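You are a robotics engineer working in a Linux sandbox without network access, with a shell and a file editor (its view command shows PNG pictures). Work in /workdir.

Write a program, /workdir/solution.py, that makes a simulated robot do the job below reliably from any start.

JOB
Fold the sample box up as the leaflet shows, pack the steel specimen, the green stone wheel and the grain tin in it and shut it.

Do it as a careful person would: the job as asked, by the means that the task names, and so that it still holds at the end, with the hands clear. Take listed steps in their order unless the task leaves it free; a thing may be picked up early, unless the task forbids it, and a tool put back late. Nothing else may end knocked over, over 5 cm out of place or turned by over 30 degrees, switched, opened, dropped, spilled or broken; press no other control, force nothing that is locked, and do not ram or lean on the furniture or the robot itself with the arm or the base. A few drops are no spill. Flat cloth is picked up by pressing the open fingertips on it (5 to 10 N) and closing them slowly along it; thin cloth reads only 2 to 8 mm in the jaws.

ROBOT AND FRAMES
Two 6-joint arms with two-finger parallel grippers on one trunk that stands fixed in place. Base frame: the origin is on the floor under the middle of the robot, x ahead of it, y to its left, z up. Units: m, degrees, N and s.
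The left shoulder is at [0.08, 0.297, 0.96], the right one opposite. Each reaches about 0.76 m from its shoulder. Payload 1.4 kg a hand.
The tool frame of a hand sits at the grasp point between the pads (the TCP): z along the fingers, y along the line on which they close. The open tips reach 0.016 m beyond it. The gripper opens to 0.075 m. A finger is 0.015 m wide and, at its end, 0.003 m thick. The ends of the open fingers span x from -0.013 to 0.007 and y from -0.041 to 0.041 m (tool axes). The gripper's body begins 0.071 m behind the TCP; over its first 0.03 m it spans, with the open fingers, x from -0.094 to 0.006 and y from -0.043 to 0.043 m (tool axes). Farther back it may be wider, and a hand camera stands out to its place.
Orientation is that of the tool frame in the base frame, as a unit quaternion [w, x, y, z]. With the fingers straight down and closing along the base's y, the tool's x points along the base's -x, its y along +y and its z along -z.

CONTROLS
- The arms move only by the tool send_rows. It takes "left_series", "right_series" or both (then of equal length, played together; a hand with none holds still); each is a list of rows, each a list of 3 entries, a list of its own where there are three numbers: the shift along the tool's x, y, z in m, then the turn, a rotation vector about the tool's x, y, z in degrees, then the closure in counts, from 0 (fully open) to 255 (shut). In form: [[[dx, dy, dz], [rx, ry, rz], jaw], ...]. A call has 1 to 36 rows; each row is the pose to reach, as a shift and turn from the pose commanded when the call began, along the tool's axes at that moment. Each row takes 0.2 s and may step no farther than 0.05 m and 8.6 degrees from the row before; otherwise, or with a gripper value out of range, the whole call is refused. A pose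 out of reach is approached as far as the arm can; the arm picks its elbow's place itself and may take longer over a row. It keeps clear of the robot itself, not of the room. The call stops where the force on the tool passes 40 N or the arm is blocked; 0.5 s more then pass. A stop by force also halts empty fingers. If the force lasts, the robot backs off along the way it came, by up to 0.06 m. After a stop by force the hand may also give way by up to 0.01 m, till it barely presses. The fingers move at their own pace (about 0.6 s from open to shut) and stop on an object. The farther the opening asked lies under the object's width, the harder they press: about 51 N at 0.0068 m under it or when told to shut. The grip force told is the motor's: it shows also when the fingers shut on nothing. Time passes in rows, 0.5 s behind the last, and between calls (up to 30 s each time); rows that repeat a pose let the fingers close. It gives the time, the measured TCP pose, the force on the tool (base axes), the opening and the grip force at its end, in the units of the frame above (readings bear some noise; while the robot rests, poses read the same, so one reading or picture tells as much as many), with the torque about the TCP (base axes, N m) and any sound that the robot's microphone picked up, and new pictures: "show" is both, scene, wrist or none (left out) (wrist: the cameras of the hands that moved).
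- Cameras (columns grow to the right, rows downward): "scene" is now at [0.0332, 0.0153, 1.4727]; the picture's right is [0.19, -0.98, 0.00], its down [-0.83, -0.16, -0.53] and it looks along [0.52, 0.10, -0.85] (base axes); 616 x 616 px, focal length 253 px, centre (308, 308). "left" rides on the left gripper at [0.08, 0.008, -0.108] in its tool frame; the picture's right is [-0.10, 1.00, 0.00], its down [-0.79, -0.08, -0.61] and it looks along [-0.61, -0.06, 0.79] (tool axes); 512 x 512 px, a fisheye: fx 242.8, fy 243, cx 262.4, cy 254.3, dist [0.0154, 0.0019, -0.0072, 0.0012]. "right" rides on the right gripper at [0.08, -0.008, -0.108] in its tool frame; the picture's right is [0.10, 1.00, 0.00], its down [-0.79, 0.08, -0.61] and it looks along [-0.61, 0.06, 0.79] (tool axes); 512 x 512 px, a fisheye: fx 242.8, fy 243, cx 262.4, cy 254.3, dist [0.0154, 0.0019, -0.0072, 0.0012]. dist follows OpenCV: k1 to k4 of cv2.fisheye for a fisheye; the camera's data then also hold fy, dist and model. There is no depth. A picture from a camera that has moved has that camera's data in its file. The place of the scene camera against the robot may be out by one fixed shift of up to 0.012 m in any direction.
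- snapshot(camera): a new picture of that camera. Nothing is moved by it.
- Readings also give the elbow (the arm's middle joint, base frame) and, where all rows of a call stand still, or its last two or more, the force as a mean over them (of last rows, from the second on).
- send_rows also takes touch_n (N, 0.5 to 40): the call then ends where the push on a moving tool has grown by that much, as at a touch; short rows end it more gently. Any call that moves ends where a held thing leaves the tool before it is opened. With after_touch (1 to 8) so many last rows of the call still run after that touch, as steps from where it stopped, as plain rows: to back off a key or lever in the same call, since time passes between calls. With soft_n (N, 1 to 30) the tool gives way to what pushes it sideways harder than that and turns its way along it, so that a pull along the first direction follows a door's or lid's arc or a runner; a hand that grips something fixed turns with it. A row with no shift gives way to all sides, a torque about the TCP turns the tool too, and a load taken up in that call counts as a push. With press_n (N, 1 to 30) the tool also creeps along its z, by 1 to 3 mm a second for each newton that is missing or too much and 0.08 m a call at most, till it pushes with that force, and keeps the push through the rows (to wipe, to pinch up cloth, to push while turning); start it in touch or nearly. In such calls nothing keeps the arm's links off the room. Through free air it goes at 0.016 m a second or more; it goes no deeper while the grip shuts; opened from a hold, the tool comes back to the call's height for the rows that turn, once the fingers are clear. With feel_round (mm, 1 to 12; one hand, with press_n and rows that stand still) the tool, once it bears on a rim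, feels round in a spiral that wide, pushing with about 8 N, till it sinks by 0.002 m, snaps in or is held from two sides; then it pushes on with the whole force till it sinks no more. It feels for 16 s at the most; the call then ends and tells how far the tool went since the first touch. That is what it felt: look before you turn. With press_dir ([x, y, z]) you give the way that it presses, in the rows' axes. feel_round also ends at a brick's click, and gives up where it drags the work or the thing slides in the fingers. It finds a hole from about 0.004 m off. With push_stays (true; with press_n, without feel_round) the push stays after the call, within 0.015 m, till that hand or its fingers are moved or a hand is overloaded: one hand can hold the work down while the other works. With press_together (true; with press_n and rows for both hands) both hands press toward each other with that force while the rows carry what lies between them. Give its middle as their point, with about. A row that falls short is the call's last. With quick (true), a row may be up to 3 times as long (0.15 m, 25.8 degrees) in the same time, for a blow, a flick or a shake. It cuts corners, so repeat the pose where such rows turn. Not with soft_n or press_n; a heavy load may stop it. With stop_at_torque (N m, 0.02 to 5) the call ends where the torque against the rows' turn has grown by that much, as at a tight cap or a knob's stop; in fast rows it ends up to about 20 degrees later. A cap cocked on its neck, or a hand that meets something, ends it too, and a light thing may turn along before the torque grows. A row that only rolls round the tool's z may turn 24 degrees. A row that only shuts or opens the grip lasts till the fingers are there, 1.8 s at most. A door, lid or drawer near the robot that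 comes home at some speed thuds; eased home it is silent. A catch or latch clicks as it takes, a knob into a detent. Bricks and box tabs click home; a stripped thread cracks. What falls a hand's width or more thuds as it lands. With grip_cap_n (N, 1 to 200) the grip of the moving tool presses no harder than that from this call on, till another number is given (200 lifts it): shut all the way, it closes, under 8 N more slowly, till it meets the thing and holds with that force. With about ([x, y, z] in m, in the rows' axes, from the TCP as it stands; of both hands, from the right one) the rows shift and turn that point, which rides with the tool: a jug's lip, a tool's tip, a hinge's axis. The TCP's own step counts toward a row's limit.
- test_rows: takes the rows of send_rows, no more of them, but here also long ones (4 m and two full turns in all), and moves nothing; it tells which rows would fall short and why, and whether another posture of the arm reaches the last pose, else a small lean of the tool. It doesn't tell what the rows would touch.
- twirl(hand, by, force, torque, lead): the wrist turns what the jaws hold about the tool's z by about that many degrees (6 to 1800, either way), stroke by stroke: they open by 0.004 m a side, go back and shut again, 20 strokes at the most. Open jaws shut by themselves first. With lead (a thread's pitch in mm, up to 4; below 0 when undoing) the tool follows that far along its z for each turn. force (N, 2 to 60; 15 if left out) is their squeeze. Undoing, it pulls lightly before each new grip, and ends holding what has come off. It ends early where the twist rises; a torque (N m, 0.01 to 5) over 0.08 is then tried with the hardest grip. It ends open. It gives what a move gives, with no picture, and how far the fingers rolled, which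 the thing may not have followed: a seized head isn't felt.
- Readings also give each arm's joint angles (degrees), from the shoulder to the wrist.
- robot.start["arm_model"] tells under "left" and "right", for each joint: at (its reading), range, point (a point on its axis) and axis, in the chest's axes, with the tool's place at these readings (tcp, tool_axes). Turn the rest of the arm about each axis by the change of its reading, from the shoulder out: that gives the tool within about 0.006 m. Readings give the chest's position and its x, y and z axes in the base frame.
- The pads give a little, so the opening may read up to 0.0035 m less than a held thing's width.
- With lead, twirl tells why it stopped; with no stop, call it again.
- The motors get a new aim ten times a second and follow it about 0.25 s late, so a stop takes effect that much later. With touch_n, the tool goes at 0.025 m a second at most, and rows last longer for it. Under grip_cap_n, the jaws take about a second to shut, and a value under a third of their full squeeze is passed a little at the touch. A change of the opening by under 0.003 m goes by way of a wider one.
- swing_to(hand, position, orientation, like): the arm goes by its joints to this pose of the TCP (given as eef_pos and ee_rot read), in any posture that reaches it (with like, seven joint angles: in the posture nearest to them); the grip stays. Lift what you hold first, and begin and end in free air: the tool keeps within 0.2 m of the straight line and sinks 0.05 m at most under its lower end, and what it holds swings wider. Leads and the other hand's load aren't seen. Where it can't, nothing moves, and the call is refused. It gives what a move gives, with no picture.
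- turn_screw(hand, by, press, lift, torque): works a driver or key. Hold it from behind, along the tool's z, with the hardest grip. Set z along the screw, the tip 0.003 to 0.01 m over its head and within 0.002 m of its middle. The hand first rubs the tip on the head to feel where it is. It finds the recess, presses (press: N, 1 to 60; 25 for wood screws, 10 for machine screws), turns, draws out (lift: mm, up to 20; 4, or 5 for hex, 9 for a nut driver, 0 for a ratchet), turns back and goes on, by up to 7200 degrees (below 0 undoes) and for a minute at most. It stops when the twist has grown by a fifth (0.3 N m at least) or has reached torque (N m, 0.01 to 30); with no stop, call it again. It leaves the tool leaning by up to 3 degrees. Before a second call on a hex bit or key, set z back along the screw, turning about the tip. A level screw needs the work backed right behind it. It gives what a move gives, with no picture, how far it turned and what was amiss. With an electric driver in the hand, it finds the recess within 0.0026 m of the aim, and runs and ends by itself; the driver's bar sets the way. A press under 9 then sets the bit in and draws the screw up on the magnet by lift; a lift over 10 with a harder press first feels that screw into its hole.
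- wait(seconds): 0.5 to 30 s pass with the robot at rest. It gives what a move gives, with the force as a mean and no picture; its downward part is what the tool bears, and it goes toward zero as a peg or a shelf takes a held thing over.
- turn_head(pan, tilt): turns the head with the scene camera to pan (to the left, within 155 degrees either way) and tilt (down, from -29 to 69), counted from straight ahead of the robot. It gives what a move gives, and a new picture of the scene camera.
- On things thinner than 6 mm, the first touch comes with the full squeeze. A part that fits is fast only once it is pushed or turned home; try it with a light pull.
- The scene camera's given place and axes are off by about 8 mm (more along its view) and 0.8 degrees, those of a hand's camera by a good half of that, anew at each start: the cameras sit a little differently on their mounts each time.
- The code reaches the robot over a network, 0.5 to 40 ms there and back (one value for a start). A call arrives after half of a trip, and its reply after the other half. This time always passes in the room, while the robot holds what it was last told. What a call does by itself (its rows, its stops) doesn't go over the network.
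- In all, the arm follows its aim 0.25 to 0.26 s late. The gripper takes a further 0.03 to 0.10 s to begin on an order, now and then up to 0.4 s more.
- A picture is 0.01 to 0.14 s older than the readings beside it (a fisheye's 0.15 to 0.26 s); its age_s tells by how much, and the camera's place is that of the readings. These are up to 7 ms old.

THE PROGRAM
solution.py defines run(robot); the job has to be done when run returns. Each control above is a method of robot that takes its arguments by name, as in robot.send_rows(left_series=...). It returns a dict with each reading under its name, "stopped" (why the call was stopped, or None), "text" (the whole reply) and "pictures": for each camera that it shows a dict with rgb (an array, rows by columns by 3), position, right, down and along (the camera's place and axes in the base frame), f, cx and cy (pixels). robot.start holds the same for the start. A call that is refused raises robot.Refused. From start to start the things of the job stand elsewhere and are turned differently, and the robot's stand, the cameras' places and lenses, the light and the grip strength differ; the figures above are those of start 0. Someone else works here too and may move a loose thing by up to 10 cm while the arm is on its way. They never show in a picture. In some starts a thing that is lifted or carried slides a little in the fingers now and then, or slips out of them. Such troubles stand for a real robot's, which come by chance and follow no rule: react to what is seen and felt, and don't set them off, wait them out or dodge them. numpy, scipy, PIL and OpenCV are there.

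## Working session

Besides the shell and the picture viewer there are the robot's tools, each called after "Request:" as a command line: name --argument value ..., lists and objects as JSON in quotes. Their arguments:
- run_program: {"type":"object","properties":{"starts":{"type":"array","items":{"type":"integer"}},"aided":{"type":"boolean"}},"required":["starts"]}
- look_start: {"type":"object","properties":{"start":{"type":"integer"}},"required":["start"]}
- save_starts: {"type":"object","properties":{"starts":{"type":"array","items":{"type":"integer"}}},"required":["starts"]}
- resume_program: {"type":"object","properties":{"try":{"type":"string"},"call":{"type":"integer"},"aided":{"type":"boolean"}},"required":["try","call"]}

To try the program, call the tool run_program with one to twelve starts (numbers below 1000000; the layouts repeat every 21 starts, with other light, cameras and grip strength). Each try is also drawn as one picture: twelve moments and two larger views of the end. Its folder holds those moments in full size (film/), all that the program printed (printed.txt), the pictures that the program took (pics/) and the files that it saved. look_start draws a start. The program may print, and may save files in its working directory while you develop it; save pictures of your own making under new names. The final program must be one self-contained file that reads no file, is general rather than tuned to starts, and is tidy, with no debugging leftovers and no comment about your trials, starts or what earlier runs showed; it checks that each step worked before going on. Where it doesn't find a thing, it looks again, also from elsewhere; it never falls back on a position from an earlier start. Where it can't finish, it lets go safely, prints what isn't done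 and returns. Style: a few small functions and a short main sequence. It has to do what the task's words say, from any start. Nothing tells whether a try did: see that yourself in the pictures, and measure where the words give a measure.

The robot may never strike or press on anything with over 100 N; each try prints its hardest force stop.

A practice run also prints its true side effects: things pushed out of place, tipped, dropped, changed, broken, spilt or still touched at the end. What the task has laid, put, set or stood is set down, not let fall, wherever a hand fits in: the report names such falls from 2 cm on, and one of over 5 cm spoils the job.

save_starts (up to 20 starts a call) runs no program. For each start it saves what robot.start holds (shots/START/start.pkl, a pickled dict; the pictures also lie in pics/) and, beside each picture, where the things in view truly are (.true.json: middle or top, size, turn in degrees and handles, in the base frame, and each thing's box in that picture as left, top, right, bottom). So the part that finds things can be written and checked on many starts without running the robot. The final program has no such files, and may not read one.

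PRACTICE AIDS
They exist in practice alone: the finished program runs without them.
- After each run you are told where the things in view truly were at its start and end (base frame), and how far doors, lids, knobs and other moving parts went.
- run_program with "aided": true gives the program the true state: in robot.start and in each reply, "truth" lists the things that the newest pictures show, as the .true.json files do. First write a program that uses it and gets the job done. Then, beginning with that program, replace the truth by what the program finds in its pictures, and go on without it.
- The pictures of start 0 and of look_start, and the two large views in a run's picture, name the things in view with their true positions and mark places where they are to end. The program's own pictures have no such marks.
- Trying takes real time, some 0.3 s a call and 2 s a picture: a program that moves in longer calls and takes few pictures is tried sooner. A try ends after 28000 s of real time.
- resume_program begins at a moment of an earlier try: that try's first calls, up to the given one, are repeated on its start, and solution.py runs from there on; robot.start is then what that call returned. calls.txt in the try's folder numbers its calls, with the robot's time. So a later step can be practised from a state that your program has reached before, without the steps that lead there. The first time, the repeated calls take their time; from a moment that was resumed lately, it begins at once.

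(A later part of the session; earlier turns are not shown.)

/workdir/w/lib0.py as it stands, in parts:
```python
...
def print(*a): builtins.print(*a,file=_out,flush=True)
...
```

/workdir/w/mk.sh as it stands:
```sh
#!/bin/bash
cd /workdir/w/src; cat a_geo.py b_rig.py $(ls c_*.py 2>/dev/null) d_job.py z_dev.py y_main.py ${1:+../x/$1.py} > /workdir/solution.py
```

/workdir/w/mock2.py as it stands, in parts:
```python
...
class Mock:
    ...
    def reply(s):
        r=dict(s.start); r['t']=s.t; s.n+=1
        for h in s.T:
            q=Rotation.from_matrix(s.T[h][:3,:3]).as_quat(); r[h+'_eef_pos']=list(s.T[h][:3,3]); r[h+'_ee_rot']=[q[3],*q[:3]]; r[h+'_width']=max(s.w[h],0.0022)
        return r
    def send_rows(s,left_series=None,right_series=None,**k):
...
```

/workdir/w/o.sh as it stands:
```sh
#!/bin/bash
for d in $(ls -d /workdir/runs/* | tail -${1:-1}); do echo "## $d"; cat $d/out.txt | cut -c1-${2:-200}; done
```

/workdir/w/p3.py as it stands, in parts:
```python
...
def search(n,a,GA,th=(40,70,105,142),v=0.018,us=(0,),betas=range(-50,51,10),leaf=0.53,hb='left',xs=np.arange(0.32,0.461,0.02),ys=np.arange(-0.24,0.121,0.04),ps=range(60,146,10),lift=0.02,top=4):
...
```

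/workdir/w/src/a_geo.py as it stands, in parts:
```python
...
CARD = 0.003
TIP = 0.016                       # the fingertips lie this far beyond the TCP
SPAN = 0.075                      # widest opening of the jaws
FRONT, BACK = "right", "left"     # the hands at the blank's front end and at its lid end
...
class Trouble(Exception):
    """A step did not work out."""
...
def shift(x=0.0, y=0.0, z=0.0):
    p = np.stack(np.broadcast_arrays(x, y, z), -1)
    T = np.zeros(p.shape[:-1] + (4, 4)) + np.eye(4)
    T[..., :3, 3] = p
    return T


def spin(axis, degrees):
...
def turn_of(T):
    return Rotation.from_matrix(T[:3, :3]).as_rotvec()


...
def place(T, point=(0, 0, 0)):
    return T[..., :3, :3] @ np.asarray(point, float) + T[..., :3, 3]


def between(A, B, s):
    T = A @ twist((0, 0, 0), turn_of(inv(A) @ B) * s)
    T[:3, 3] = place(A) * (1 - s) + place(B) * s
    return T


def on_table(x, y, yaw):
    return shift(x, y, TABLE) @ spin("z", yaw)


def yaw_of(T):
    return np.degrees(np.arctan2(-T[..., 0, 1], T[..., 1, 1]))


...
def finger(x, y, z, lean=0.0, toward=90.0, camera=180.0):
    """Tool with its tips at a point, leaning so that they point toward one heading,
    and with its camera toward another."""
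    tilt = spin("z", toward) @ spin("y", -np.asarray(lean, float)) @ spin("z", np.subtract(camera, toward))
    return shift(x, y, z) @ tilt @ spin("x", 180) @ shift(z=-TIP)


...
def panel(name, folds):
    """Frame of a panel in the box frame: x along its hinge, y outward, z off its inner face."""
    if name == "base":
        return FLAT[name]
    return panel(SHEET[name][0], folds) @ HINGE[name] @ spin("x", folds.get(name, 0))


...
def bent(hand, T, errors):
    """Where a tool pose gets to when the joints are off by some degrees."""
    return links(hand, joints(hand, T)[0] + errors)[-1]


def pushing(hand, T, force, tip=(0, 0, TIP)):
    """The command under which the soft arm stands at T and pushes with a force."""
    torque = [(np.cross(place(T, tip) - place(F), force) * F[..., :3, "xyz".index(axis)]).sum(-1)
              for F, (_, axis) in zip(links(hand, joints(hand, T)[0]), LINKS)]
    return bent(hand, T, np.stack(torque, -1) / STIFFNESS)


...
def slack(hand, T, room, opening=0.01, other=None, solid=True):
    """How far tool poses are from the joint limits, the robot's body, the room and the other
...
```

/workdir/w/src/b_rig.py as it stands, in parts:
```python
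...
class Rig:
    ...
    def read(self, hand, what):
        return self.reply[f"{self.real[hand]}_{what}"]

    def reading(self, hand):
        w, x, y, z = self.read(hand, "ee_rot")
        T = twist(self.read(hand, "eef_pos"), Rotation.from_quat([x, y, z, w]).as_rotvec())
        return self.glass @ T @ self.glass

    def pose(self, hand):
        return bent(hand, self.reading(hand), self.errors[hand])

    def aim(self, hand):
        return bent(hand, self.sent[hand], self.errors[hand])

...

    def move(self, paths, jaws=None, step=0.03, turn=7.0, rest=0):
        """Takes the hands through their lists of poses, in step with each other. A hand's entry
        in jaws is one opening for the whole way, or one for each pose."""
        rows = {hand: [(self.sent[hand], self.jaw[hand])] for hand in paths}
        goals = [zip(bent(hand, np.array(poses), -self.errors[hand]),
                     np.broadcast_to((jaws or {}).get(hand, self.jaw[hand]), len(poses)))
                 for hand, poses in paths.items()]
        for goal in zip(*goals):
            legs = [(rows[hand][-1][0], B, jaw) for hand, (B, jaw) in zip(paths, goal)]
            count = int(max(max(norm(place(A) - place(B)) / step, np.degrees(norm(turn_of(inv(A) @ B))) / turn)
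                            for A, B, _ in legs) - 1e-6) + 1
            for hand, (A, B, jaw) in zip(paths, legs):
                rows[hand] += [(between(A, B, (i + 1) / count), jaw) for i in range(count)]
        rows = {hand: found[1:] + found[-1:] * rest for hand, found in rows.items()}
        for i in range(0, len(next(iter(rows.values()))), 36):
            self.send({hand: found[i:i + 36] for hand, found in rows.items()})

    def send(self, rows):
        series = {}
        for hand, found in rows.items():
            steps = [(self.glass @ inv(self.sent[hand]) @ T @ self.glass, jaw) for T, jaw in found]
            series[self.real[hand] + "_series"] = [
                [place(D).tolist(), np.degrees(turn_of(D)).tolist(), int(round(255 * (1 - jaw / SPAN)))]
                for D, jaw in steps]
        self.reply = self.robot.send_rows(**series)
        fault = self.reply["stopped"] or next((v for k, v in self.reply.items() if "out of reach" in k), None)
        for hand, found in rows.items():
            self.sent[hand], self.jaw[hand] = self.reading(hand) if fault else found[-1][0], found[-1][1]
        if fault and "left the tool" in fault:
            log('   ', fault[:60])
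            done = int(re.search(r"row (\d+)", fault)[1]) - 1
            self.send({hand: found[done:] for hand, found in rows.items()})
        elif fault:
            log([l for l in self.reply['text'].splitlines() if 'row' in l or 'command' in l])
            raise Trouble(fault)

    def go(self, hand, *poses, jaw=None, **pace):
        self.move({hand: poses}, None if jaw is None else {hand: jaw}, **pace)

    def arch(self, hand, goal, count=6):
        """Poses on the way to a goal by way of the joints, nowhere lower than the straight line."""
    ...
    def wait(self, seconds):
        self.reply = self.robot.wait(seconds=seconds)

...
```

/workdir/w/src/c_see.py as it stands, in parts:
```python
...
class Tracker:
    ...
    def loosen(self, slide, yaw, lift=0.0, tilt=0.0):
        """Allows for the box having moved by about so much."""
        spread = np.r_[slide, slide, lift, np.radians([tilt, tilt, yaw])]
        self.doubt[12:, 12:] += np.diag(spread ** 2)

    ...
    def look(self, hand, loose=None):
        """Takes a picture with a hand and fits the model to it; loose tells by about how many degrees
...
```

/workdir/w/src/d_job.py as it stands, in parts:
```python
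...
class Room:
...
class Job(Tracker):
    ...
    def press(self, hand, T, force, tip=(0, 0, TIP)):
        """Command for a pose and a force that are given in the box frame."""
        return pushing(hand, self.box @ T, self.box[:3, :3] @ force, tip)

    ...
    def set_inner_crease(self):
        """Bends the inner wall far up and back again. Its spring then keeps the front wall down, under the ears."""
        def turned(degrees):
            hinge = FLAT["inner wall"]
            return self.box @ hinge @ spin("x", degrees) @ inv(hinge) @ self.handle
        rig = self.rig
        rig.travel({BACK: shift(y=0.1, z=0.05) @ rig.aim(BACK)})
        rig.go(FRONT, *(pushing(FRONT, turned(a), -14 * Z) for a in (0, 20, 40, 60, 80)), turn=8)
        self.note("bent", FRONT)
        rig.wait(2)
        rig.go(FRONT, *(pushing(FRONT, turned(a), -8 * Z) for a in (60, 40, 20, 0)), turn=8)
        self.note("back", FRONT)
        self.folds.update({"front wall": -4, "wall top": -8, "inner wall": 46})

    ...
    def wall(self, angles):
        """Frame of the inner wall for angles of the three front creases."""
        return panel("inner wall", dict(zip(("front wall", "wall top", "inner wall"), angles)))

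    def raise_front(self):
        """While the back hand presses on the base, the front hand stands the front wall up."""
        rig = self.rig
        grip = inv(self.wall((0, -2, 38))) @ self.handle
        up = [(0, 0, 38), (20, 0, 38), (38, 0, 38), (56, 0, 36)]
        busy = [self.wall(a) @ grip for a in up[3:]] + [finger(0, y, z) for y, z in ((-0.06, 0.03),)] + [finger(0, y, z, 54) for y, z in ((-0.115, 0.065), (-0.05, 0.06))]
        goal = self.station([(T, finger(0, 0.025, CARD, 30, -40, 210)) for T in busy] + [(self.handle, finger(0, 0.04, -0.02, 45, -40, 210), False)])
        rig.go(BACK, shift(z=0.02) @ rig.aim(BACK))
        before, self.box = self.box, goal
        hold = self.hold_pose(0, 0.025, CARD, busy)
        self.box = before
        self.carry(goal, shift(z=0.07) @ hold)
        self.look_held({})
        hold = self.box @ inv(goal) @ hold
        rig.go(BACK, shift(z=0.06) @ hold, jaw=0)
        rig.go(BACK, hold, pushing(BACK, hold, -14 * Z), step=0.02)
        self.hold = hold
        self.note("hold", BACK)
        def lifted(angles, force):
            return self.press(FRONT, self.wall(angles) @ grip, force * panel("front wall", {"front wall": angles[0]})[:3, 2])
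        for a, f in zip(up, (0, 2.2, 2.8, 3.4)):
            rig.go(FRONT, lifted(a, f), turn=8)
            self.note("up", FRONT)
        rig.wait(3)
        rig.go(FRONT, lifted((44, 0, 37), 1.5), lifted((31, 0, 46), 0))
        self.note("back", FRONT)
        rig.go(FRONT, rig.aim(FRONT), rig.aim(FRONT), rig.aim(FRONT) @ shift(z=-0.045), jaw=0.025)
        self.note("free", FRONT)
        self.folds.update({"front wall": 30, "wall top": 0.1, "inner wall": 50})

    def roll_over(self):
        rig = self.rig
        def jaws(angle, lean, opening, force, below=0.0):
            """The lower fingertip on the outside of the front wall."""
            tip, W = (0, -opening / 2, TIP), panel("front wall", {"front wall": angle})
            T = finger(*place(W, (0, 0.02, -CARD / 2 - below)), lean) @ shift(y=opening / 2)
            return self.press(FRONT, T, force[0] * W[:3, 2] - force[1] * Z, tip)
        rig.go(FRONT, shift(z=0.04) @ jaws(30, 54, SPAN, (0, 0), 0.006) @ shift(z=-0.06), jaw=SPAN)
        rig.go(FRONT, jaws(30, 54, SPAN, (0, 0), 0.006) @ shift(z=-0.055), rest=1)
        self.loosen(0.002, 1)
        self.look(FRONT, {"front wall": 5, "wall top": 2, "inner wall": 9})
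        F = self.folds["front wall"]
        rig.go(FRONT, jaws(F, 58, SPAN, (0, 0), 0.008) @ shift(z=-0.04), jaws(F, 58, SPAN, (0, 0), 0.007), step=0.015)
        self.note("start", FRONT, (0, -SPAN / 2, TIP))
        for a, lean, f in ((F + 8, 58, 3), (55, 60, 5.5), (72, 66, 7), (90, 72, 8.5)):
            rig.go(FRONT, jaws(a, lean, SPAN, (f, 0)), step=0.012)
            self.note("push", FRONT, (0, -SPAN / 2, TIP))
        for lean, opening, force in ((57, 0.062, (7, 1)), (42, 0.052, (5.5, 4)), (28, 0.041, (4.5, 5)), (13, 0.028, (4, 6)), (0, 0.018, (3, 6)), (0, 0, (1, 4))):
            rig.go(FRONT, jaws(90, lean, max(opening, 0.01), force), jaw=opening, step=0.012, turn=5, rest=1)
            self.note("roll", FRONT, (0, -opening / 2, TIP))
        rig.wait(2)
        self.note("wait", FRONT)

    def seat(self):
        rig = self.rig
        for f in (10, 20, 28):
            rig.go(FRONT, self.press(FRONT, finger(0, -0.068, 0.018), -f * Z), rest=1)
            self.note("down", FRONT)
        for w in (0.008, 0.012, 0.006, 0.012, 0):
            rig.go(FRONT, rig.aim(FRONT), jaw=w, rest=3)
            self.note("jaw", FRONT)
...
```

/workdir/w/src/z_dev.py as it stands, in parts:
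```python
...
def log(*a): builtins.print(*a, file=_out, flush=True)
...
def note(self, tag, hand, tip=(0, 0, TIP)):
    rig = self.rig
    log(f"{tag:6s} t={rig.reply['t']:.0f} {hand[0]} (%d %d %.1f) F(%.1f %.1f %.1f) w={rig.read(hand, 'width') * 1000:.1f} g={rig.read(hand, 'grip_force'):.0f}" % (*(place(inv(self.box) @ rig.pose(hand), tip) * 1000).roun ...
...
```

```bash
cd /workdir/w; python - <<'E'
p='src/b_rig.py'; s=open(p).read()
i=s.index("    def move(self"); j=s.index("    def go(self")
s=s[:i]+'''    def move(self, paths, jaws=None, step=0.03, turn=7.0, rest=0):
        """Takes the hands through their lists of poses, in step with each other. A hand's entry
        in jaws is one opening for the whole way, or one for each pose."""
        rows = {hand: list(zip(bent(hand, np.array(poses), -self.errors[hand]),
                               np.broadcast_to((jaws or {}).get(hand, self.jaw[hand]), len(poses))))
                for hand, poses in paths.items()}
        rows = {hand: found + found[-1:] * rest for hand, found in rows.items()}
        while any(rows.values()):
            rows = self.subdivide(rows, step, turn)
            done = self.send({hand: found[:36] for hand, found in rows.items()})
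            rows = {hand: found[done:] for hand, found in rows.items()}

    def subdivide(self, goals, step, turn):
        rows = {hand: [(self.sent[hand], None)] for hand in goals}
        for goal in zip(*goals.values()):
            legs = [(rows[hand][-1][0], B, jaw) for hand, (B, jaw) in zip(goals, goal)]
            count = int(max(max(norm(place(A) - place(B)) / step, np.degrees(norm(turn_of(inv(A) @ B))) / turn)
                            for A, B, _ in legs) - 1e-6) + 1
            for hand, (A, B, jaw) in zip(goals, legs):
                rows[hand] += [(between(A, B, (i + 1) / count), jaw) for i in range(count)]
        return {hand: found[1:] for hand, found in rows.items()}

    def send(self, rows):
        """Plays rows, and tells how many of them are done. Card that slides out of the jaws only interrupts."""
        series = {}
        for hand, found in rows.items():
            steps = [(self.glass @ inv(self.sent[hand]) @ T @ self.glass, jaw) for T, jaw in found]
            series[self.real[hand] + "_series"] = [
                [place(D).tolist(), np.degrees(turn_of(D)).tolist(), int(round(255 * (1 - jaw / SPAN)))]
                for D, jaw in steps]
        self.reply = self.robot.send_rows(**series)
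        fault = self.reply["stopped"] or next((v for k, v in self.reply.items() if "out of reach" in k), None)
        for hand, found in rows.items():
            self.sent[hand], self.jaw[hand] = self.reading(hand) if fault else found[-1][0], found[-1][1]
        if not fault:
            return len(found)
        log('   ', fault[:90], [l[:150] for l in self.reply['text'].splitlines() if 'out of reach' in l])
        if "left the tool" not in fault:
            raise Trouble(fault)
        return int(re.search(r"row (\\d+)", fault)[1]) - 1

'''+s[j:]
open(p,'w').write(s)
p='src/d_job.py'; s=open(p).read()
s=s.replace("for a in (0, 20, 40, 60, 80)), turn=8)","for a in (0, 12, 24)), turn=8)").replace("for a in (60, 40, 20, 0)), turn=8)","for a in (12, 0)), turn=8)")
s=s.replace('''self.folds.update({"front wall": -4, "wall top": -8, "inner wall": 46})''','''self.folds.update({"front wall": 0.1, "wall top": 1, "inner wall": 34})''')
s=s.replace("self.wall((0, -2, 38))","self.wall((0, 1, 34))").replace("up = [(0, 0, 38), (20, 0, 38), (38, 0, 38), (56, 0, 36)]","up = [(0, 1, 34), (20, 2, 32), (38, 3, 30), (56, 4, 28)]")
s=s.replace("lifted((44, 0, 37), 1.5), lifted((31, 0, 46), 0))","lifted((44, 2, 28), 1.5), lifted((31, 1, 28), 0))").replace('''"wall top": 0.1, "inner wall": 50}''','''"wall top": 1, "inner wall": 28}''')
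s=s[:s.index("    def roll_over(self):")]
s+='''    def roll_over(self):
        rig = self.rig
        def jaws(angle, lean, opening, force, below=0.0):
            """The lower fingertip on the outside of the front wall."""
            tip, W = (0, -opening / 2, TIP), panel("front wall", {"front wall": angle})
            T = finger(*place(W, (0, 0.022, -CARD / 2 - below)), lean) @ shift(y=opening / 2)
            return self.press(FRONT, T, force[0] * W[:3, 2] - force[1] * Z, tip)
        rig.go(FRONT, shift(z=0.04) @ jaws(30, 54, SPAN, (0, 0), 0.006) @ shift(z=-0.06), jaw=SPAN)
        rig.go(FRONT, jaws(30, 54, SPAN, (0, 0), 0.006) @ shift(z=-0.055), rest=1)
        self.loosen(0.002, 1)
        self.look(FRONT, {"front wall": 5, "wall top": 2, "inner wall": 9})
        F = self.folds["front wall"]
        rig.go(FRONT, jaws(F, 58, SPAN, (0, 0), 0.008) @ shift(z=-0.04), jaws(F, 58, SPAN, (0, 0), 0.007), step=0.015)
        self.note("start", FRONT, (0, -SPAN / 2, TIP))
        for a, lean, f, w in ((F + 8, 58, 3, SPAN), (55, 62, 5, SPAN), (72, 72, 6.5, 0.068), (90, 76, 8, 0.062)):
            rig.go(FRONT, jaws(a, lean, w, (f, 0)), jaw=w, step=0.012)
            self.note("push", FRONT, (0, -w / 2, TIP))
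        for lean, opening, force in ((66, 0.06, (9, 0)), (55, 0.058, (8, 2)), (42, 0.052, (6, 4)), (28, 0.044, (4.5, 6)), (13, 0.033, (4, 7)), (0, 0.02, (3, 7)), (0, 0, (1, 4))):
            rig.go(FRONT, jaws(90, lean, max(opening, 0.01), force), jaw=opening, step=0.012, turn=5, rest=2)
            self.note("roll", FRONT, (0, -opening / 2, TIP))
        rig.wait(2)
        self.note("wait", FRONT)

    def seat(self):
        rig = self.rig
        rig.go(FRONT, self.box @ finger(0, -0.066, 0.022))
        self.note("slack", FRONT)
        rig.go(FRONT, rig.aim(FRONT), jaw=0.03, rest=2)
        self.note("open", FRONT)
'''
open(p,'w').write(s)
E
./mk.sh; grep -h "====" /workdir/runs/039_start18/out.txt /workdir/runs/038_start18/out.txt /workdir/runs/037_start18/out.txt
```

```text
==== far side (call 48)
==== near side (call 60)
==== near back ear (call 72)
==== far back ear (call 85)
==== set (call 98)
==== near front ear (call 103)
==== far front ear (call 116)
==== end (call 129)
==== handle (call 26)
==== far side (call 47)
==== near side (call 59)
==== near front ear (call 71)
==== far front ear (call 84)
```

Request:
resume_program --try "039_start18" --call 98 --aided true

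```text
start 18: the program ran to its end; ended at 275 s after 66 calls; force stops 0; side effects: sample box is still touched; picture: runs/048_start18/film.png
truly, at the start (base frame, m): sample box middle [0.359, 0.009, 0.741], turned 5.0 degrees; steel specimen middle [0.538, -0.221, 0.75], turned 108.0 degrees; sample box inside top [0.359, 0.011, 0.743], turned 5.0 degrees; green stone wheel middle [0.395, -0.275, 0.749], turned 56.0 degrees; grain tin middle [0.439, 0.456, 0.749], turned 141.0 degrees; sample box inner wall middle [0.372, -0.14, 0.741], turned to 0.0 degrees (shut 90.0, open 0.0); sample box lid middle [0.344, 0.195, 0.741], turned to 0.0 degrees (shut 90.0, open 0.0); sample box wall top middle [0.37, -0.113, 0.741], turned to -0.0 degrees (shut 90.0, open 0.0); sample box back wall middle [0.352, 0.105, 0.741], turned to -0.0 degrees (shut 90.0, open 0.0); sample box front wall middle [0.367, -0.086, 0.741], turned to -0.0 degrees (shut 90.0, open 0.0); sample box right lid wing middle [0.439, 0.206, 0.741], turned to 0.0 degrees (shut 90.0, open 0.0); sample box right back ear middle [0.457, 0.113, 0.741], turned to 0.0 degrees (shut 90.0, open 0.0); sample box left lid wing middle [0.249, 0.19, 0.741], turned to 0.0 degrees (shut 90.0, open 0.0); sample box lid flap middle [0.337, 0.281, 0.741], turned to 0.0 degrees (shut 90.0, open 0.0); sample box left front ear middle [0.262, -0.096, 0.741], turned to -0.0 degrees (shut 90.0, open 0.0); sample box left back ear middle [0.246, 0.096, 0.741], turned to 0.0 degrees (shut 90.0, open 0.0)
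truly, at the end (base frame, m): sample box middle [0.364, 0.11, 0.741], turned -6.0 degrees; steel specimen middle [0.538, -0.221, 0.75], turned 108.0 degrees; sample box inside top [0.364, 0.112, 0.743], turned -6.0 degrees; green stone wheel middle [0.395, -0.275, 0.749], turned 56.0 degrees; grain tin middle [0.439, 0.456, 0.749], turned 141.0 degrees; sample box front wall middle [0.355, 0.016, 0.746], turned to 10.5 degrees (shut 90.0, open 0.0); sample box left front ear middle [0.301, 0.044, 0.769], turned to 82.3 degrees (shut 90.0, open 0.0); sample box inner wall middle [0.352, -0.013, 0.775], turned to 81.4 degrees (shut 90.0, open 0.0); sample box wall top middle [0.352, -0.011, 0.751], turned to 1.2 degrees (shut 90.0, open 0.0); sample box right front ear middle [0.411, 0.031, 0.768], turned to 78.0 degrees (shut 90.0, open 0.0); sample box left back ear middle [0.313, 0.187, 0.769], turned to 82.8 degrees (shut 90.0, open 0.0); sample box back wall middle [0.374, 0.206, 0.741], turned to 0.1 degrees (shut 90.0, open 0.0); sample box left side middle [0.28, 0.119, 0.765], turned to 82.0 degrees (shut 90.0, open 0.0); sample box right back ear middle [0.428, 0.176, 0.767], turned to 83.2 degrees (shut 90.0, open 0.0); sample box right side middle [0.447, 0.102, 0.766], turned to 85.7 degrees (shut 90.0, open 0.0); sample box lid middle [0.383, 0.296, 0.742], turned to -0.1 degrees (shut 90.0, open 0.0)
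truly, parts that move: sample box inner wall turns from 90 (shut) to 0 (open) degrees: 0 at the start, 0 to 154.9 on the way, 81.4 at the end; sample box lid turns from 90 (shut) to 0 (open) degrees: 0 at the start, -0.1 to 4.9 on the way, -0.1 at the end; sample box wall top turns from 90 (shut) to 0 (open) degrees: -0 at the start, -0 to 10.5 on the way, 1.2 at the end; sample box back wall turns from 90 (shut) to 0 (open) degrees: -0 at the start, -0.8 to 5 on the way, 0.1 at the end; sample box front wall turns from 90 (shut) to 0 (open) degrees: -0 at the start, -1 to 62.9 on the way, 10.5 at the end; sample box right lid wing turns from 90 (shut) to 0 (open) degrees: 0 at the start, 0 to 0.6 on the way, 0.6 at the end; sample box right back ear turns from 90 (shut) to 0 (open) degrees: 0 at the start, -26.1 to 143.2 on the way, 83.2 at the end; sample box left lid wing turns from 90 (shut) to 0 (open) degrees: 0 at the start, 0 to 0.6 on the way, 0.5 at the end
```

```bash
cd /workdir/w; ./o.sh
```

```text
## /workdir/runs/048_start18
==== set (call 99)
bent   t=180 r (2 -137 10.8) F(0.2 1.4 8.3) w=2.2 g=50 box(0 -3) y0 z1 t0 S=85 s=84 Ef=-10 ef=-9 Eb=83 eb=83 T=9 I=50 
back   t=184 r (3 -142 7.0) F(2.0 -1.6 5.6) w=2.4 g=50 box(-1 -3) y0 z1 t0 T=2 I=35 
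==== near front ear (call 104)
station [0.38 0.02] -7.0 slack 22.0
look108 l 177/5 d(2 -3 0|-0 0 1) s:83/84 ef:-8/-9 box(-3 3) y0 z1 t0 
gape   t=190 l (-90 -98 28.2) F(0.9 0.4 -0.5) w=44.8 g=0 box(-3 3) y0 z1 t0 
pinch  t=191 l (-81 -98 28.7) F(-0.7 1.3 -1.4) w=1.8 g=50 box(-6 3) y0 z1 t0 ef=9 
over   t=194 l (-65 -90 32.9) F(0.1 0.7 -2.1) w=1.8 g=50 box(-5 3) y0 z3 t1 ef=39 F=-1 
stop   t=198 l (-68 -39 29.3) F(-0.3 1.1 2.9) w=1.8 g=50 box(-6 3) y0 z2 t1 ef=141 F=1 
held   t=203 l (-68 -39 29.3) F(-0.4 0.4 2.1) w=1.8 g=50 box(-5 3) y0 z2 t1 
free   t=207 l (-61 -68 79.3) F(1.2 -0.9 -0.2) w=25.0 g=0 box(-5 3) y0 z1 t0 ef=82 
look116 l 291/11 d(-4 2 0|0 -0 -0) ef:83/82 box(1 1) y0 z1 t0 
==== far front ear (call 117)
station [0.32 0.11] -0.0 slack 24.0
look121 l 240/15 d(1 -1 0|-0 0 0) S:86/85 Ef:-9/-10 box(-1 2) y-1 z1 t0 
gape   t=214 l (89 -100 30.0) F(0.8 0.0 0.0) w=45.0 g=0 box(-1 2) y-1 z1 t0 
pinch  t=216 l (70 -96 32.2) F(2.5 -1.9 0.7) w=2.0 g=50 box(3 2) y-1 z0 t0 Ef=29 F=-0 
over   t=217 l (64 -92 32.8) F(-0.6 -0.3 -1.2) w=2.0 g=50 box(3 2) y-1 z1 t0 Ef=38 
stop   t=221 l (66 -43 32.1) F(1.5 -1.9 3.4) w=2.0 g=50 box(3 2) y-1 z1 t1 Ef=141 
held   t=226 l (66 -42 31.7) F(0.8 -0.4 2.3) w=2.0 g=50 box(3 2) y-1 z1 t1 
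free   t=230 l (52 -68 76.0) F(0.2 0.5 0.3) w=24.9 g=0 box(2 2) y-1 z1 t0 Ef=82 
look129 l 217/8 d(0 2 0|0 -0 -1) Ef:85/82 box(0 0) y0 z1 t0 
==== end (call 130)
station [0.365 0.11 ] -7.0 slack 24.0
hold 30 330 210 slack 21.0
look133 l 272/13 d(-4 0 0|0 -0 1)  box(0 2) y0 z1 t0 
hold   t=238 l (-9 26 -0.1) F(0.6 0.4 11.7) w=0.1 g=39 box(0 2) y0 z0 t0 
up     t=239 r (7 -138 13.6) F(-1.3 0.6 0.2) w=2.4 g=50 box(0 2) y0 z0 t0 F=4 I=29 
up     t=240 r (6 -129 34.3) F(-0.7 1.8 -4.1) w=2.4 g=49 box(0 1) y0 z1 t0 F=22 T=3 
up     t=241 r (6 -115 52.9) F(-2.3 0.2 -4.6) w=2.4 g=50 box(-1 0) y-1 z1 t0 F=43 I=24 
up     t=242 r (7 -95 63.5) F(-1.1 -2.9 -2.9) w=2.4 g=50 box(-1 0) y-1 z0 t0 Ef=85 F=62 T=2 I=22 
back   t=247 r (6 -125 42.9) F(-0.2 0.2 0.3) w=2.4 g=50 box(-1 0) y-1 z0 t0 Ef=82 F=32 I=28 
free   t=248 r (0 -144 81.6) F(1.0 1.7 -0.2) w=25.3 g=0 box(-1 0) y-1 z0 t0 I=25 
==== roll (call 143)
look146 r 262/80 d(-1 -1 0|0 0 -0) F:25/-0 T:1/10 I:23/60 box(1 0) y-1 z0 t0 F=-0 T=10 I=60 
start  t=254 r (3 -93 13.8) F(-0.4 -2.4 4.4) w=74.6 g=0 box(1 0) y-1 z0 t0 I=155 
push   t=255 r (4 -81 27.0) F(-0.1 -0.8 1.0) w=74.5 g=0 box(1 0) y-1 z0 t0 F=10 T=7 I=148 
push   t=256 r (9 -69 43.9) F(-1.2 -0.3 0.9) w=74.6 g=0 box(1 0) y-1 z0 t0 F=14 T=3 I=124 
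push   t=257 r (9 -62 48.0) F(-0.5 -0.6 2.8) w=67.6 g=0 box(1 0) y-1 z0 t0 F=15 
push   t=258 r (6 -57 44.7) F(-1.1 -1.0 2.3) w=61.7 g=0 box(1 0) y-1 z0 t0 F=12 T=4 I=129 
roll   t=259 r (5 -54 42.8) F(0.2 -0.8 0.4) w=60.3 g=0 box(1 0) y-1 z0 t0 F=14 
roll   t=261 r (5 -52 38.5) F(0.2 0.2 0.2) w=57.8 g=0 box(1 0) y-1 z0 t0 I=123 
roll   t=262 r (4 -57 29.4) F(-0.3 -0.8 0.5) w=51.9 g=0 box(1 0) y-1 z0 t0 S=89 F=8 T=3 I=117 
roll   t=264 r (0 -62 20.9) F(-0.9 -1.0 1.0) w=44.0 g=0 box(1 0) y-1 z0 t0 Ef=78 F=10 T=1 I=81 
roll   t=266 r (0 -60 13.9) F(0.5 -0.2 0.3) w=33.0 g=0 box(1 0) y-1 z0 t0 
roll   t=267 r (2 -59 9.4) F(-0.7 -0.4 0.6) w=20.2 g=0 box(1 0) y-1 z0 t0 S=86 
roll   t=268 r (-2 -65 8.5) F(-0.2 0.9 0.2) w=0.0 g=38 box(1 0) y-1 z0 t0 
wait   t=271 r (-2 -65 8.5) F(0.8 1.0 0.5) w=0.0 g=38 box(1 0) y-1 z0 t0 
==== seat (call 160)
slack  t=273 r (-4 -67 16.6) F(-0.5 -2.5 0.5) w=0.0 g=38 box(1 0) y-1 z0 t0 
open   t=274 r (-2 -66 19.3) F(0.3 -1.0 0.2) w=30.2 g=0 box(1 0) y-1 z0 t0 
==== end2 (call 163)
```

```bash
cd /workdir/w; python - <<'E'
p='src/d_job.py'; s=open(p).read()
s=s.replace('''        rig.go(FRONT, shift(z=0.04) @ jaws(30, 54, SPAN, (0, 0), 0.006) @ shift(z=-0.06), jaw=SPAN)
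        rig.go(FRONT, jaws(30, 54, SPAN, (0, 0), 0.006) @ shift(z=-0.055), rest=1)
''','''        rig.go(FRONT, jaws(30, 54, SPAN, (0, 0), 0.007) @ shift(z=-0.1), jaw=SPAN, rest=1)
''')
s=s.replace("rig.go(FRONT, jaws(F, 58, SPAN, (0, 0), 0.008) @ shift(z=-0.04), jaws","rig.go(FRONT, jaws(F, 58, SPAN, (0, 0), 0.008) @ shift(z=-0.08), jaws")
open(p,'w').write(s)
E
./mk.sh
```

```text
(no output)
```

Request:
resume_program --try "048_start18" --call 143 --aided true

```text
start 18: the program ran to its end; ended at 278 s after 23 calls; force stops 0; side effects: sample box is still touched; sample box inner is still touched; picture: runs/049_start18/film.png
truly, at the start (base frame, m): sample box middle [0.359, 0.009, 0.741], turned 5.0 degrees; steel specimen middle [0.538, -0.221, 0.75], turned 108.0 degrees; sample box inside top [0.359, 0.011, 0.743], turned 5.0 degrees; green stone wheel middle [0.395, -0.275, 0.749], turned 56.0 degrees; grain tin middle [0.439, 0.456, 0.749], turned 141.0 degrees; sample box inner wall middle [0.372, -0.14, 0.741], turned to 0.0 degrees (shut 90.0, open 0.0); sample box lid middle [0.344, 0.195, 0.741], turned to 0.0 degrees (shut 90.0, open 0.0); sample box wall top middle [0.37, -0.113, 0.741], turned to -0.0 degrees (shut 90.0, open 0.0); sample box back wall middle [0.352, 0.105, 0.741], turned to -0.0 degrees (shut 90.0, open 0.0); sample box front wall middle [0.367, -0.086, 0.741], turned to -0.0 degrees (shut 90.0, open 0.0); sample box right lid wing middle [0.439, 0.206, 0.741], turned to 0.0 degrees (shut 90.0, open 0.0); sample box right back ear middle [0.457, 0.113, 0.741], turned to 0.0 degrees (shut 90.0, open 0.0); sample box left lid wing middle [0.249, 0.19, 0.741], turned to 0.0 degrees (shut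 90.0, open 0.0); sample box lid flap middle [0.337, 0.281, 0.741], turned to 0.0 degrees (shut 90.0, open 0.0); sample box left front ear middle [0.262, -0.096, 0.741], turned to -0.0 degrees (shut 90.0, open 0.0); sample box left back ear middle [0.246, 0.096, 0.741], turned to 0.0 degrees (shut 90.0, open 0.0)
truly, at the end (base frame, m): sample box middle [0.365, 0.131, 0.744], turned -4.0 degrees; steel specimen middle [0.538, -0.221, 0.75], turned 108.0 degrees; sample box inside top [0.365, 0.133, 0.745], turned -4.0 degrees; green stone wheel middle [0.395, -0.275, 0.749], turned 56.0 degrees; grain tin middle [0.439, 0.468, 0.749], turned 138.0 degrees; sample box wall top middle [0.358, 0.036, 0.791], turned to 0.3 degrees (shut 90.0, open 0.0); sample box front wall middle [0.359, 0.049, 0.767], turned to 60.2 degrees (shut 90.0, open 0.0); sample box inner wall middle [0.358, 0.032, 0.817], turned to 22.6 degrees (shut 90.0, open 0.0); sample box left front ear middle [0.303, 0.064, 0.774], turned to 82.3 degrees (shut 90.0, open 0.0); sample box right front ear middle [0.417, 0.056, 0.774], turned to 82.4 degrees (shut 90.0, open 0.0); sample box left back ear middle [0.311, 0.208, 0.77], turned to 82.3 degrees (shut 90.0, open 0.0); sample box left side middle [0.279, 0.138, 0.767], turned to 79.7 degrees (shut 90.0, open 0.0); sample box back wall middle [0.371, 0.227, 0.742], turned to 1.6 degrees (shut 90.0, open 0.0); sample box right back ear middle [0.429, 0.199, 0.77], turned to 82.6 degrees (shut 90.0, open 0.0); sample box right side middle [0.45, 0.126, 0.767], turned to 80.2 degrees (shut 90.0, open 0.0); sample box lid middle [0.378, 0.317, 0.741], turned to 0.0 degrees (shut 90.0, open 0.0)
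truly, parts that move: sample box inner wall turns from 90 (shut) to 0 (open) degrees: 0 at the start, 0 to 50.3 on the way, 22.6 at the end; sample box lid turns from 90 (shut) to 0 (open) degrees: 0 at the start, 0 to 0.2 on the way, 0 at the end; sample box wall top turns from 90 (shut) to 0 (open) degrees: -0 at the start, -1.8 to 9.1 on the way, 0.3 at the end; sample box back wall turns from 90 (shut) to 0 (open) degrees: -0 at the start, -0.8 to 1.6 on the way, 1.6 at the end; sample box front wall turns from 90 (shut) to 0 (open) degrees: -0 at the start, -1 to 84.4 on the way, 60.2 at the end; sample box right lid wing turns from 90 (shut) to 0 (open) degrees: 0 at the start, 0 to 0.6 on the way, 0.6 at the end; sample box right back ear turns from 90 (shut) to 0 (open) degrees: 0 at the start, 0 to 83.4 on the way, 82.6 at the end; sample box left lid wing turns from 90 (shut) to 0 (open) degrees: 0 at the start, 0 to 0.5 on the way, 0.5 at the end
```

```bash
cd /workdir/w; ./o.sh
```

```text
## /workdir/runs/049_start18
==== roll (call 144)
look146 r 291/22 d(-1 -1 0|-0 -0 -0) F:33/32 T:1/1 I:25/25 box(0 1) y-1 z0 t0 S=84 s=82 Ef=82 ef=82 Eb=83 eb=83 F=32 T=1 I=25 
start  t=254 r (0 -96 5.9) F(0.1 0.4 1.1) w=74.7 g=0 box(0 1) y-1 z0 t0 
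push   t=255 r (1 -87 15.9) F(0.2 -2.2 -3.0) w=74.8 g=1 box(0 1) y-1 z0 t0 F=39 
push   t=256 r (1 -82 20.4) F(1.0 -4.6 -0.6) w=74.8 g=1 box(0 1) y-1 z0 t0 F=58 
    stopped in row 2 (right hand): the held thing left the tool; the commanded pose is now the []
push   t=259 r (2 -73 28.0) F(1.4 -3.8 -3.0) w=68.2 g=2 box(1 10) y0 z2 t1 F=60 T=-1 I=21 B=2 
    stopped in row 1 (right hand): the held thing left the tool; the commanded pose is now the []
push   t=261 r (3 -64 28.3) F(0.0 -1.0 -2.6) w=62.7 g=1 box(4 23) y1 z2 t1 F=54 I=19 
roll   t=262 r (3 -61 30.2) F(1.4 -3.7 -1.8) w=60.0 g=1 box(4 23) y1 z2 t1 F=60 
roll   t=264 r (4 -62 28.6) F(0.7 -1.8 -1.0) w=58.1 g=1 box(4 23) y1 z2 t1 F=55 
roll   t=265 r (0 -64 23.5) F(-0.1 0.1 -0.1) w=52.6 g=0 box(3 27) y0 z2 t1 F=44 
roll   t=267 r (0 -66 20.3) F(-0.6 -0.9 0.0) w=44.9 g=1 box(3 28) y0 z2 t1 F=47 
roll   t=269 r (0 -63 17.0) F(-0.6 -1.2 -1.3) w=32.2 g=1 box(2 37) y0 z2 t1 T=1 I=23 
roll   t=270 r (2 -54 16.8) F(-0.8 -2.0 1.0) w=19.9 g=2 box(2 47) y1 z0 t0 F=53 T=3 I=27 B=0 
roll   t=271 r (3 -48 24.3) F(-0.0 1.4 2.0) w=3.4 g=10 box(2 28) y1 z0 t0 S=80 Ef=88 ef=88 F=83 T=-2 I=11 
wait   t=274 r (3 -48 24.3) F(0.3 1.7 1.1) w=3.4 g=10 box(2 27) y1 z0 t0 
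==== seat (call 162)
slack  t=276 r (0 -55 25.4) F(-1.1 -0.3 -0.1) w=3.3 g=10 box(-1 20) y1 z1 t1 
open   t=277 r (0 -61 27.6) F(-0.2 0.3 0.1) w=30.2 g=0 box(-1 22) y1 z3 t2 Ef=82 ef=82 F=60 T=0 I=23 B=2 
==== end2 (call 165)
```

```bash
cd /workdir/w; python - <<'E'
p='src/d_job.py'; s=open(p).read()
i=s.index("    def roll_over(self):"); j=s.index("    def seat(self):")
s=s[:i]+'''    def rolling(self, angles, opening=None):
        """The hand with its upper fingertip on the inner wall, and its opening. Unless
        that is given, the lower fingertip is on the outside of the upright front wall."""
        upper = place(self.wall(angles), (0, 0.033, -CARD / 2))
        _, dy, dz = upper - (0, -0.073, 0.019)
        lean = 76 if opening else max(np.degrees(np.arctan2(dz, dy)), 0)
        opening = opening or np.hypot(dy, max(dz, 0))
        return finger(*upper, lean) @ shift(y=-opening / 2), opening

    def roll_over(self):
        rig = self.rig
        rig.go(FRONT, self.box @ self.rolling((32, 1, 25), 0.025)[0] @ shift(z=-0.035), rest=1)
        self.loosen(0.002, 1)
        self.look(FRONT, {"front wall": 5, "wall top": 2, "inner wall": 6})
        F, I = self.folds["front wall"], self.folds["inner wall"]
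        for angles, opening, (push, lift) in (
                ((F, 1, I), 0.025, (0, 0)), ((52, 5, I + 3), 0.04, (2, 0.2)), ((72, 6, I + 4), 0.055, (2.5, -0.7)),
                ((90, 6, I + 4), None, (4, -1.5)), ((90, 20, I + 8), None, (6.5, -4.5)), ((90, 40, I + 8), None, (5, -6.5)),
                ((90, 65, I + 6), None, (3, -6.5)), ((90, 90, I + 6), None, (2, -5.5)), ((90, 90, 60), None, (3, -4)),
                ((90, 90, 80), None, (2.5, -3))):
            T, opening = self.rolling(angles, opening)
            rig.go(FRONT, self.press(FRONT, T, (0, push, lift), (0, opening / 2, TIP)), jaw=opening, step=0.012, turn=5, rest=1)
            self.note("roll", FRONT, (0, opening / 2, TIP))
        rig.go(FRONT, self.press(FRONT, finger(0, -0.068, 0.017), (0, 1, -3)), jaw=0, step=0.004, rest=3)
        self.note("shut", FRONT)
        rig.wait(2)
        self.note("wait", FRONT)

'''+s[j:]
open(p,'w').write(s)
E
./mk.sh
```

```text
(no output)
```

Request:
resume_program --try "048_start18" --call 143 --aided true

```text
start 18: the program ran to its end; ended at 278 s after 23 calls; force stops 0; side effects: sample box inner is still touched; picture: runs/050_start18/film.png
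truly, at the start (base frame, m): sample box middle [0.359, 0.009, 0.741], turned 5.0 degrees; steel specimen middle [0.538, -0.221, 0.75], turned 108.0 degrees; sample box inside top [0.359, 0.011, 0.743], turned 5.0 degrees; green stone wheel middle [0.395, -0.275, 0.749], turned 56.0 degrees; grain tin middle [0.439, 0.456, 0.749], turned 141.0 degrees; sample box inner wall middle [0.372, -0.14, 0.741], turned to 0.0 degrees (shut 90.0, open 0.0); sample box lid middle [0.344, 0.195, 0.741], turned to 0.0 degrees (shut 90.0, open 0.0); sample box wall top middle [0.37, -0.113, 0.741], turned to -0.0 degrees (shut 90.0, open 0.0); sample box back wall middle [0.352, 0.105, 0.741], turned to -0.0 degrees (shut 90.0, open 0.0); sample box front wall middle [0.367, -0.086, 0.741], turned to -0.0 degrees (shut 90.0, open 0.0); sample box right lid wing middle [0.439, 0.206, 0.741], turned to 0.0 degrees (shut 90.0, open 0.0); sample box right back ear middle [0.457, 0.113, 0.741], turned to 0.0 degrees (shut 90.0, open 0.0); sample box left lid wing middle [0.249, 0.19, 0.741], turned to 0.0 degrees (shut 90.0, open 0.0); sample box lid flap middle [0.337, 0.281, 0.741], turned to 0.0 degrees (shut 90.0, open 0.0); sample box left front ear middle [0.262, -0.096, 0.741], turned to -0.0 degrees (shut 90.0, open 0.0); sample box left back ear middle [0.246, 0.096, 0.741], turned to 0.0 degrees (shut 90.0, open 0.0)
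truly, at the end (base frame, m): sample box middle [0.368, 0.125, 0.741], turned -5.0 degrees; steel specimen middle [0.538, -0.221, 0.75], turned 108.0 degrees; sample box inside top [0.368, 0.127, 0.743], turned -5.0 degrees; green stone wheel middle [0.395, -0.275, 0.749], turned 56.0 degrees; grain tin middle [0.439, 0.456, 0.749], turned 141.0 degrees; sample box wall top middle [0.362, 0.052, 0.793], turned to 21.3 degrees (shut 90.0, open 0.0); sample box inner wall middle [0.363, 0.071, 0.781], turned to 111.5 degrees (shut 90.0, open 0.0); sample box front wall middle [0.362, 0.052, 0.766], turned to 86.0 degrees (shut 90.0, open 0.0); sample box right front ear middle [0.415, 0.053, 0.767], turned to 89.2 degrees (shut 90.0, open 0.0); sample box left front ear middle [0.309, 0.062, 0.767], turned to 89.2 degrees (shut 90.0, open 0.0); sample box left side middle [0.286, 0.132, 0.766], turned to 87.1 degrees (shut 90.0, open 0.0); sample box left back ear middle [0.318, 0.202, 0.767], turned to 82.2 degrees (shut 90.0, open 0.0); sample box back wall middle [0.376, 0.221, 0.742], turned to 0.0 degrees (shut 90.0, open 0.0); sample box right back ear middle [0.43, 0.192, 0.767], turned to 82.6 degrees (shut 90.0, open 0.0); sample box right side middle [0.45, 0.118, 0.766], turned to 87.1 degrees (shut 90.0, open 0.0); sample box lid middle [0.384, 0.311, 0.742], turned to -0.0 degrees (shut 90.0, open 0.0)
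truly, parts that move: sample box inner wall turns from 90 (shut) to 0 (open) degrees: 0 at the start, 0 to 126.4 on the way, 111.5 at the end; sample box lid turns from 90 (shut) to 0 (open) degrees: 0 at the start, -0.1 to 0.1 on the way, -0 at the end; sample box wall top turns from 90 (shut) to 0 (open) degrees: -0 at the start, -0 to 32.4 on the way, 21.3 at the end; sample box back wall turns from 90 (shut) to 0 (open) degrees: -0 at the start, -0.8 to 0.1 on the way, 0 at the end; sample box front wall turns from 90 (shut) to 0 (open) degrees: -0 at the start, -0 to 92.1 on the way, 86 at the end; sample box right lid wing turns from 90 (shut) to 0 (open) degrees: 0 at the start, 0 to 0.5 on the way, 0.5 at the end; sample box right back ear turns from 90 (shut) to 0 (open) degrees: 0 at the start, 0 to 83.2 on the way, 82.6 at the end; sample box left lid wing turns from 90 (shut) to 0 (open) degrees: 0 at the start, 0 to 0.5 on the way, 0.5 at the end
```

```bash
cd /workdir/w; ./o.sh
```

```text
## /workdir/runs/050_start18
==== roll (call 144)
look146 r 69/28 d(-2 0 0|-0 -0 -1) F:33/32 T:1/1 I:29/25 FAILED box(-1 0) y-1 z0 t0 S=84 s=82 Ef=82 ef=82 Eb=83 eb=83 F=32 T=1 I=25 
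roll   t=254 r (0 -138 57.5) F(-0.1 -0.4 1.3) w=25.0 g=0 box(-1 0) y-1 z0 t0 
roll   t=256 r (0 -108 74.6) F(0.9 -0.9 -0.7) w=40.2 g=0 box(-1 0) y-1 z0 t0 F=53 T=4 I=30 
roll   t=257 r (0 -77 86.2) F(-0.7 -1.4 0.8) w=55.1 g=0 box(-1 0) y-1 z0 t0 Ef=86 ef=85 F=70 T=6 I=35 
roll   t=258 r (1 -53 85.9) F(-0.4 -3.2 1.2) w=68.2 g=0 box(-1 0) y-1 z0 t0 Ef=89 ef=88 F=85 I=37 
roll   t=260 r (2 -41 72.7) F(0.1 -4.2 3.9) w=64.5 g=1 box(-1 1) y-1 z0 t0 Ef=95 ef=94 F=91 T=12 I=47 
roll   t=261 r (1 -35 57.9) F(0.9 -0.5 3.9) w=58.9 g=1 box(-1 1) y-1 z0 t0 Ef=104 ef=102 T=22 I=62 
roll   t=263 r (0 -31 46.3) F(0.9 0.4 3.7) w=50.5 g=1 box(-1 1) y-1 z0 t0 Ef=92 ef=93 I=82 
    stopped in row 4 (right hand): the held thing left the tool; the commanded pose is now the []
roll   t=265 r (0 -33 36.7) F(-2.3 -1.7 5.5) w=39.3 g=1 box(0 4) y-1 z0 t0 T=18 I=101 
    stopped in row 3 (right hand): the held thing left the tool; the commanded pose is now the []
    stopped in row 2 (right hand): the held thing left the tool; the commanded pose is now the []
roll   t=268 r (6 -22 42.1) F(-0.8 -0.1 5.4) w=24.6 g=3 box(3 27) y1 z0 t0 Ef=89 ef=89 F=87 T=15 I=108 
roll   t=269 r (7 -28 38.7) F(0.3 -0.7 7.5) w=16.4 g=13 box(3 27) y1 z0 t0 s=85 F=90 T=20 I=121 
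shut   t=271 r (8 -39 37.4) F(0.8 1.6 7.0) w=12.5 g=37 box(3 27) y1 z1 t1 S=86 T=26 I=126 
wait   t=274 r (8 -40 37.3) F(0.7 1.7 9.0) w=11.4 g=33 box(3 27) y1 z1 t1 T=30 
==== seat (call 162)
slack  t=275 r (7 -42 38.1) F(0.6 2.7 5.2) w=11.3 g=31 box(3 26) y0 z1 t1 T=32 
open   t=277 r (6 -50 35.1) F(0.1 0.2 2.0) w=30.0 g=0 box(2 15) y0 z0 t0 F=86 T=21 I=112 
==== end2 (call 165)
```

```bash
cd /workdir/w; cat S.py | head -20; cat st1.py | head -30; cat > r1.py <<'E'
import sys; sys.path.insert(0,'/workdir/w')
from S import *
room=Room(0.16,0.56,0.44)
for box in (on_table(0.365,0.11,-6),on_table(0.365,0.0,-6),on_table(0.35,0.05,20),on_table(0.35,0.05,-25)):
  print(place(box),yaw_of(box))
  for xa,sl in ((-0.05,0),(-0.05,15),(-0.03,20),(0.04,0),(0.04,-15),(0.03,-25)):
    A=box@shift(xa,-0.068,0.02)@spin('y',-sl)@finger(0,0,0)
    xb,lean,toward,cam=(g.ravel() for g in np.meshgrid(np.arange(-0.07,0.071,0.02),(0,10,20,30),range(0,360,30),(60,75,90,105,120,240,255,270,285,300)))
    B=box@finger(xb,-0.067,0.055,lean,toward,cam)
    s=np.minimum(slack(BACK,B,room,other=A),slack(BACK,pushing(BACK,B,-30*Z),None,solid=False)+8)
    dev=norm(place(pushing(BACK,B,-30*Z))-place(B),axis=-1)
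    b=np.argmax(np.minimum(s,25)-0.3*lean)
    print(' ',xa,sl,'A',slack(FRONT,A,room).round(),'B',s[b].round(),xb[b].round(2),lean[b],toward[b],cam[b],dev[b].round(3))
E
python r1.py
```

```text
import os,pickle,glob,time
src=''.join(open('/workdir/w/src/'+f).read() for f in sorted(os.listdir('/workdir/w/src')) if f[0] in 'abcd' and f.endswith('.py'))
log=print
exec(compile(src,'src','exec'))
np.set_printoptions(suppress=True,precision=2,linewidth=200)
from PIL import Image
def frames_of(folds): return np.stack(np.broadcast_arrays(*[panel(n,folds) for n in PANELS]),-3)
def draw(view,frames,hands,img=None,col=(255,0,0),col2=(0,0,255)):
    img=view.shot['rgb'].copy() if img is None else img
    _,_,px,nr,oc=visible_edges(view,frames,hands)
    for p,o in zip(px,oc): cv2.circle(img,(int(p[0]*8+.5),int(p[1]*8+.5)),7,col2 if o else col,-1,cv2.LINE_AA,3)
    return img
from S import *
import itertools,sys
class R: pass
def mk(room,folds):
    j=Job.__new__(Job); j.room=room; j.box=on_table(0.36,0,0); j.folds=dict.fromkeys(CREASES,0.0); j.folds.update({"front wall": 1, "wall top": 8, "inner wall": 26}); j.folds.update(folds)
    j.handle=panel("inner wall", j.folds) @ pinch(-0.012, 0.018, -8, 1); return j
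import S
msg=[]
S.__dict__['log']=lambda *a: msg.append(a); S.__dict__['ENOUGH']=30
def st(j,poses):
    try: j.station(poses)
    except Trouble: pass
    a=msg[-1]; return f"({a[1][0]:.2f},{a[1][1]:5.2f},{a[2]:3.0f}) {a[4]:3.0f}"
ROOMS=[Room(0.13,0.53,0.44),Room(0.22,0.62,0.44),Room(0.32,0.72,0.44)]
if __name__=='__main__':
  t=time.time()
  for name in ('far front ear','near front ear','far back ear','near back ear'):
    up = 1 if name in ("far front ear", "near back ear") else -1
    for side in (1,-1):
      for sl in (60,75,90,105,120):
        grip = pinch(up * -0.002, 0.033, up * sl, side); out=[]
        for room in ROOMS:
            j=mk(room,{'far side':85,'near side':85})
            at=lambda a: panel(name,{**j.folds,name:a})@grip
            out.append(st(j,[(j.handle,at(a)) for a in (-12,20,50,100,143)]+[(j.handle,at(-12)@shift(z=-0.04)),(j.handle,at(85)@shift(z=-0.04))]))
        print(name,side,sl,*out)
  print(time.time()-t)
[0.36 0.11 0.74] -6.000000000000001
  -0.05 0 A 38.0 B 5.0 0.07 20 210 240 0.117
  -0.05 15 A 12.0 B 24.0 0.07 20 240 240 0.121
  -0.03 20 A 23.0 B 21.0 0.07 30 240 255 0.132
  0.04 0 A 24.0 B 11.0 -0.05 30 270 255 0.125
  0.04 -15 A -18.0 B 18.0 -0.07 30 270 255 0.123
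  0.03 -25 A -40.0 B 24.0 -0.07 30 270 240 0.117
[0.36 0.   0.74] -6.000000000000001
  -0.05 0 A 44.0 B 0.0 0.07 30 240 255 0.165
  -0.05 15 A 12.0 B 13.0 0.07 10 240 240 0.143
  -0.03 20 A 23.0 B 18.0 0.07 30 240 255 0.165
  0.04 0 A 39.0 B 7.0 -0.03 30 270 240 0.166
  0.04 -15 A 18.0 B 14.0 -0.05 30 0 90 0.129
  0.03 -25 A 2.0 B 18.0 -0.07 30 270 240 0.163
[0.35 0.05 0.74] 20.0
  -0.05 0 A 44.0 B 3.0 0.07 30 210 240 0.141
  -0.05 15 A 37.0 B 24.0 0.07 20 240 120 0.114
  -0.03 20 A 47.0 B 22.0 0.07 30 240 120 0.125
  0.04 0 A 25.0 B -0.0 -0.07 30 330 60 0.129
  0.04 -15 A -30.0 B -3.0 -0.03 30 270 240 0.193
  0.03 -25 A -57.0 B -3.0 -0.01 30 300 240 0.215
[0.35 0.05 0.74] -25.000000000000004
  -0.05 0 A 19.0 B 6.0 0.07 30 240 240 0.137
  -0.05 15 A -10.0 B 18.0 0.07 20 240 255 0.126
  -0.03 20 A 1.0 B 15.0 0.07 20 240 240 0.125
  0.04 0 A 43.0 B 12.0 -0.03 30 270 270 0.123
  0.04 -15 A 31.0 B 19.0 -0.07 30 270 270 0.115
  0.03 -25 A 24.0 B 30.0 -0.07 30 270 255 0.11
```

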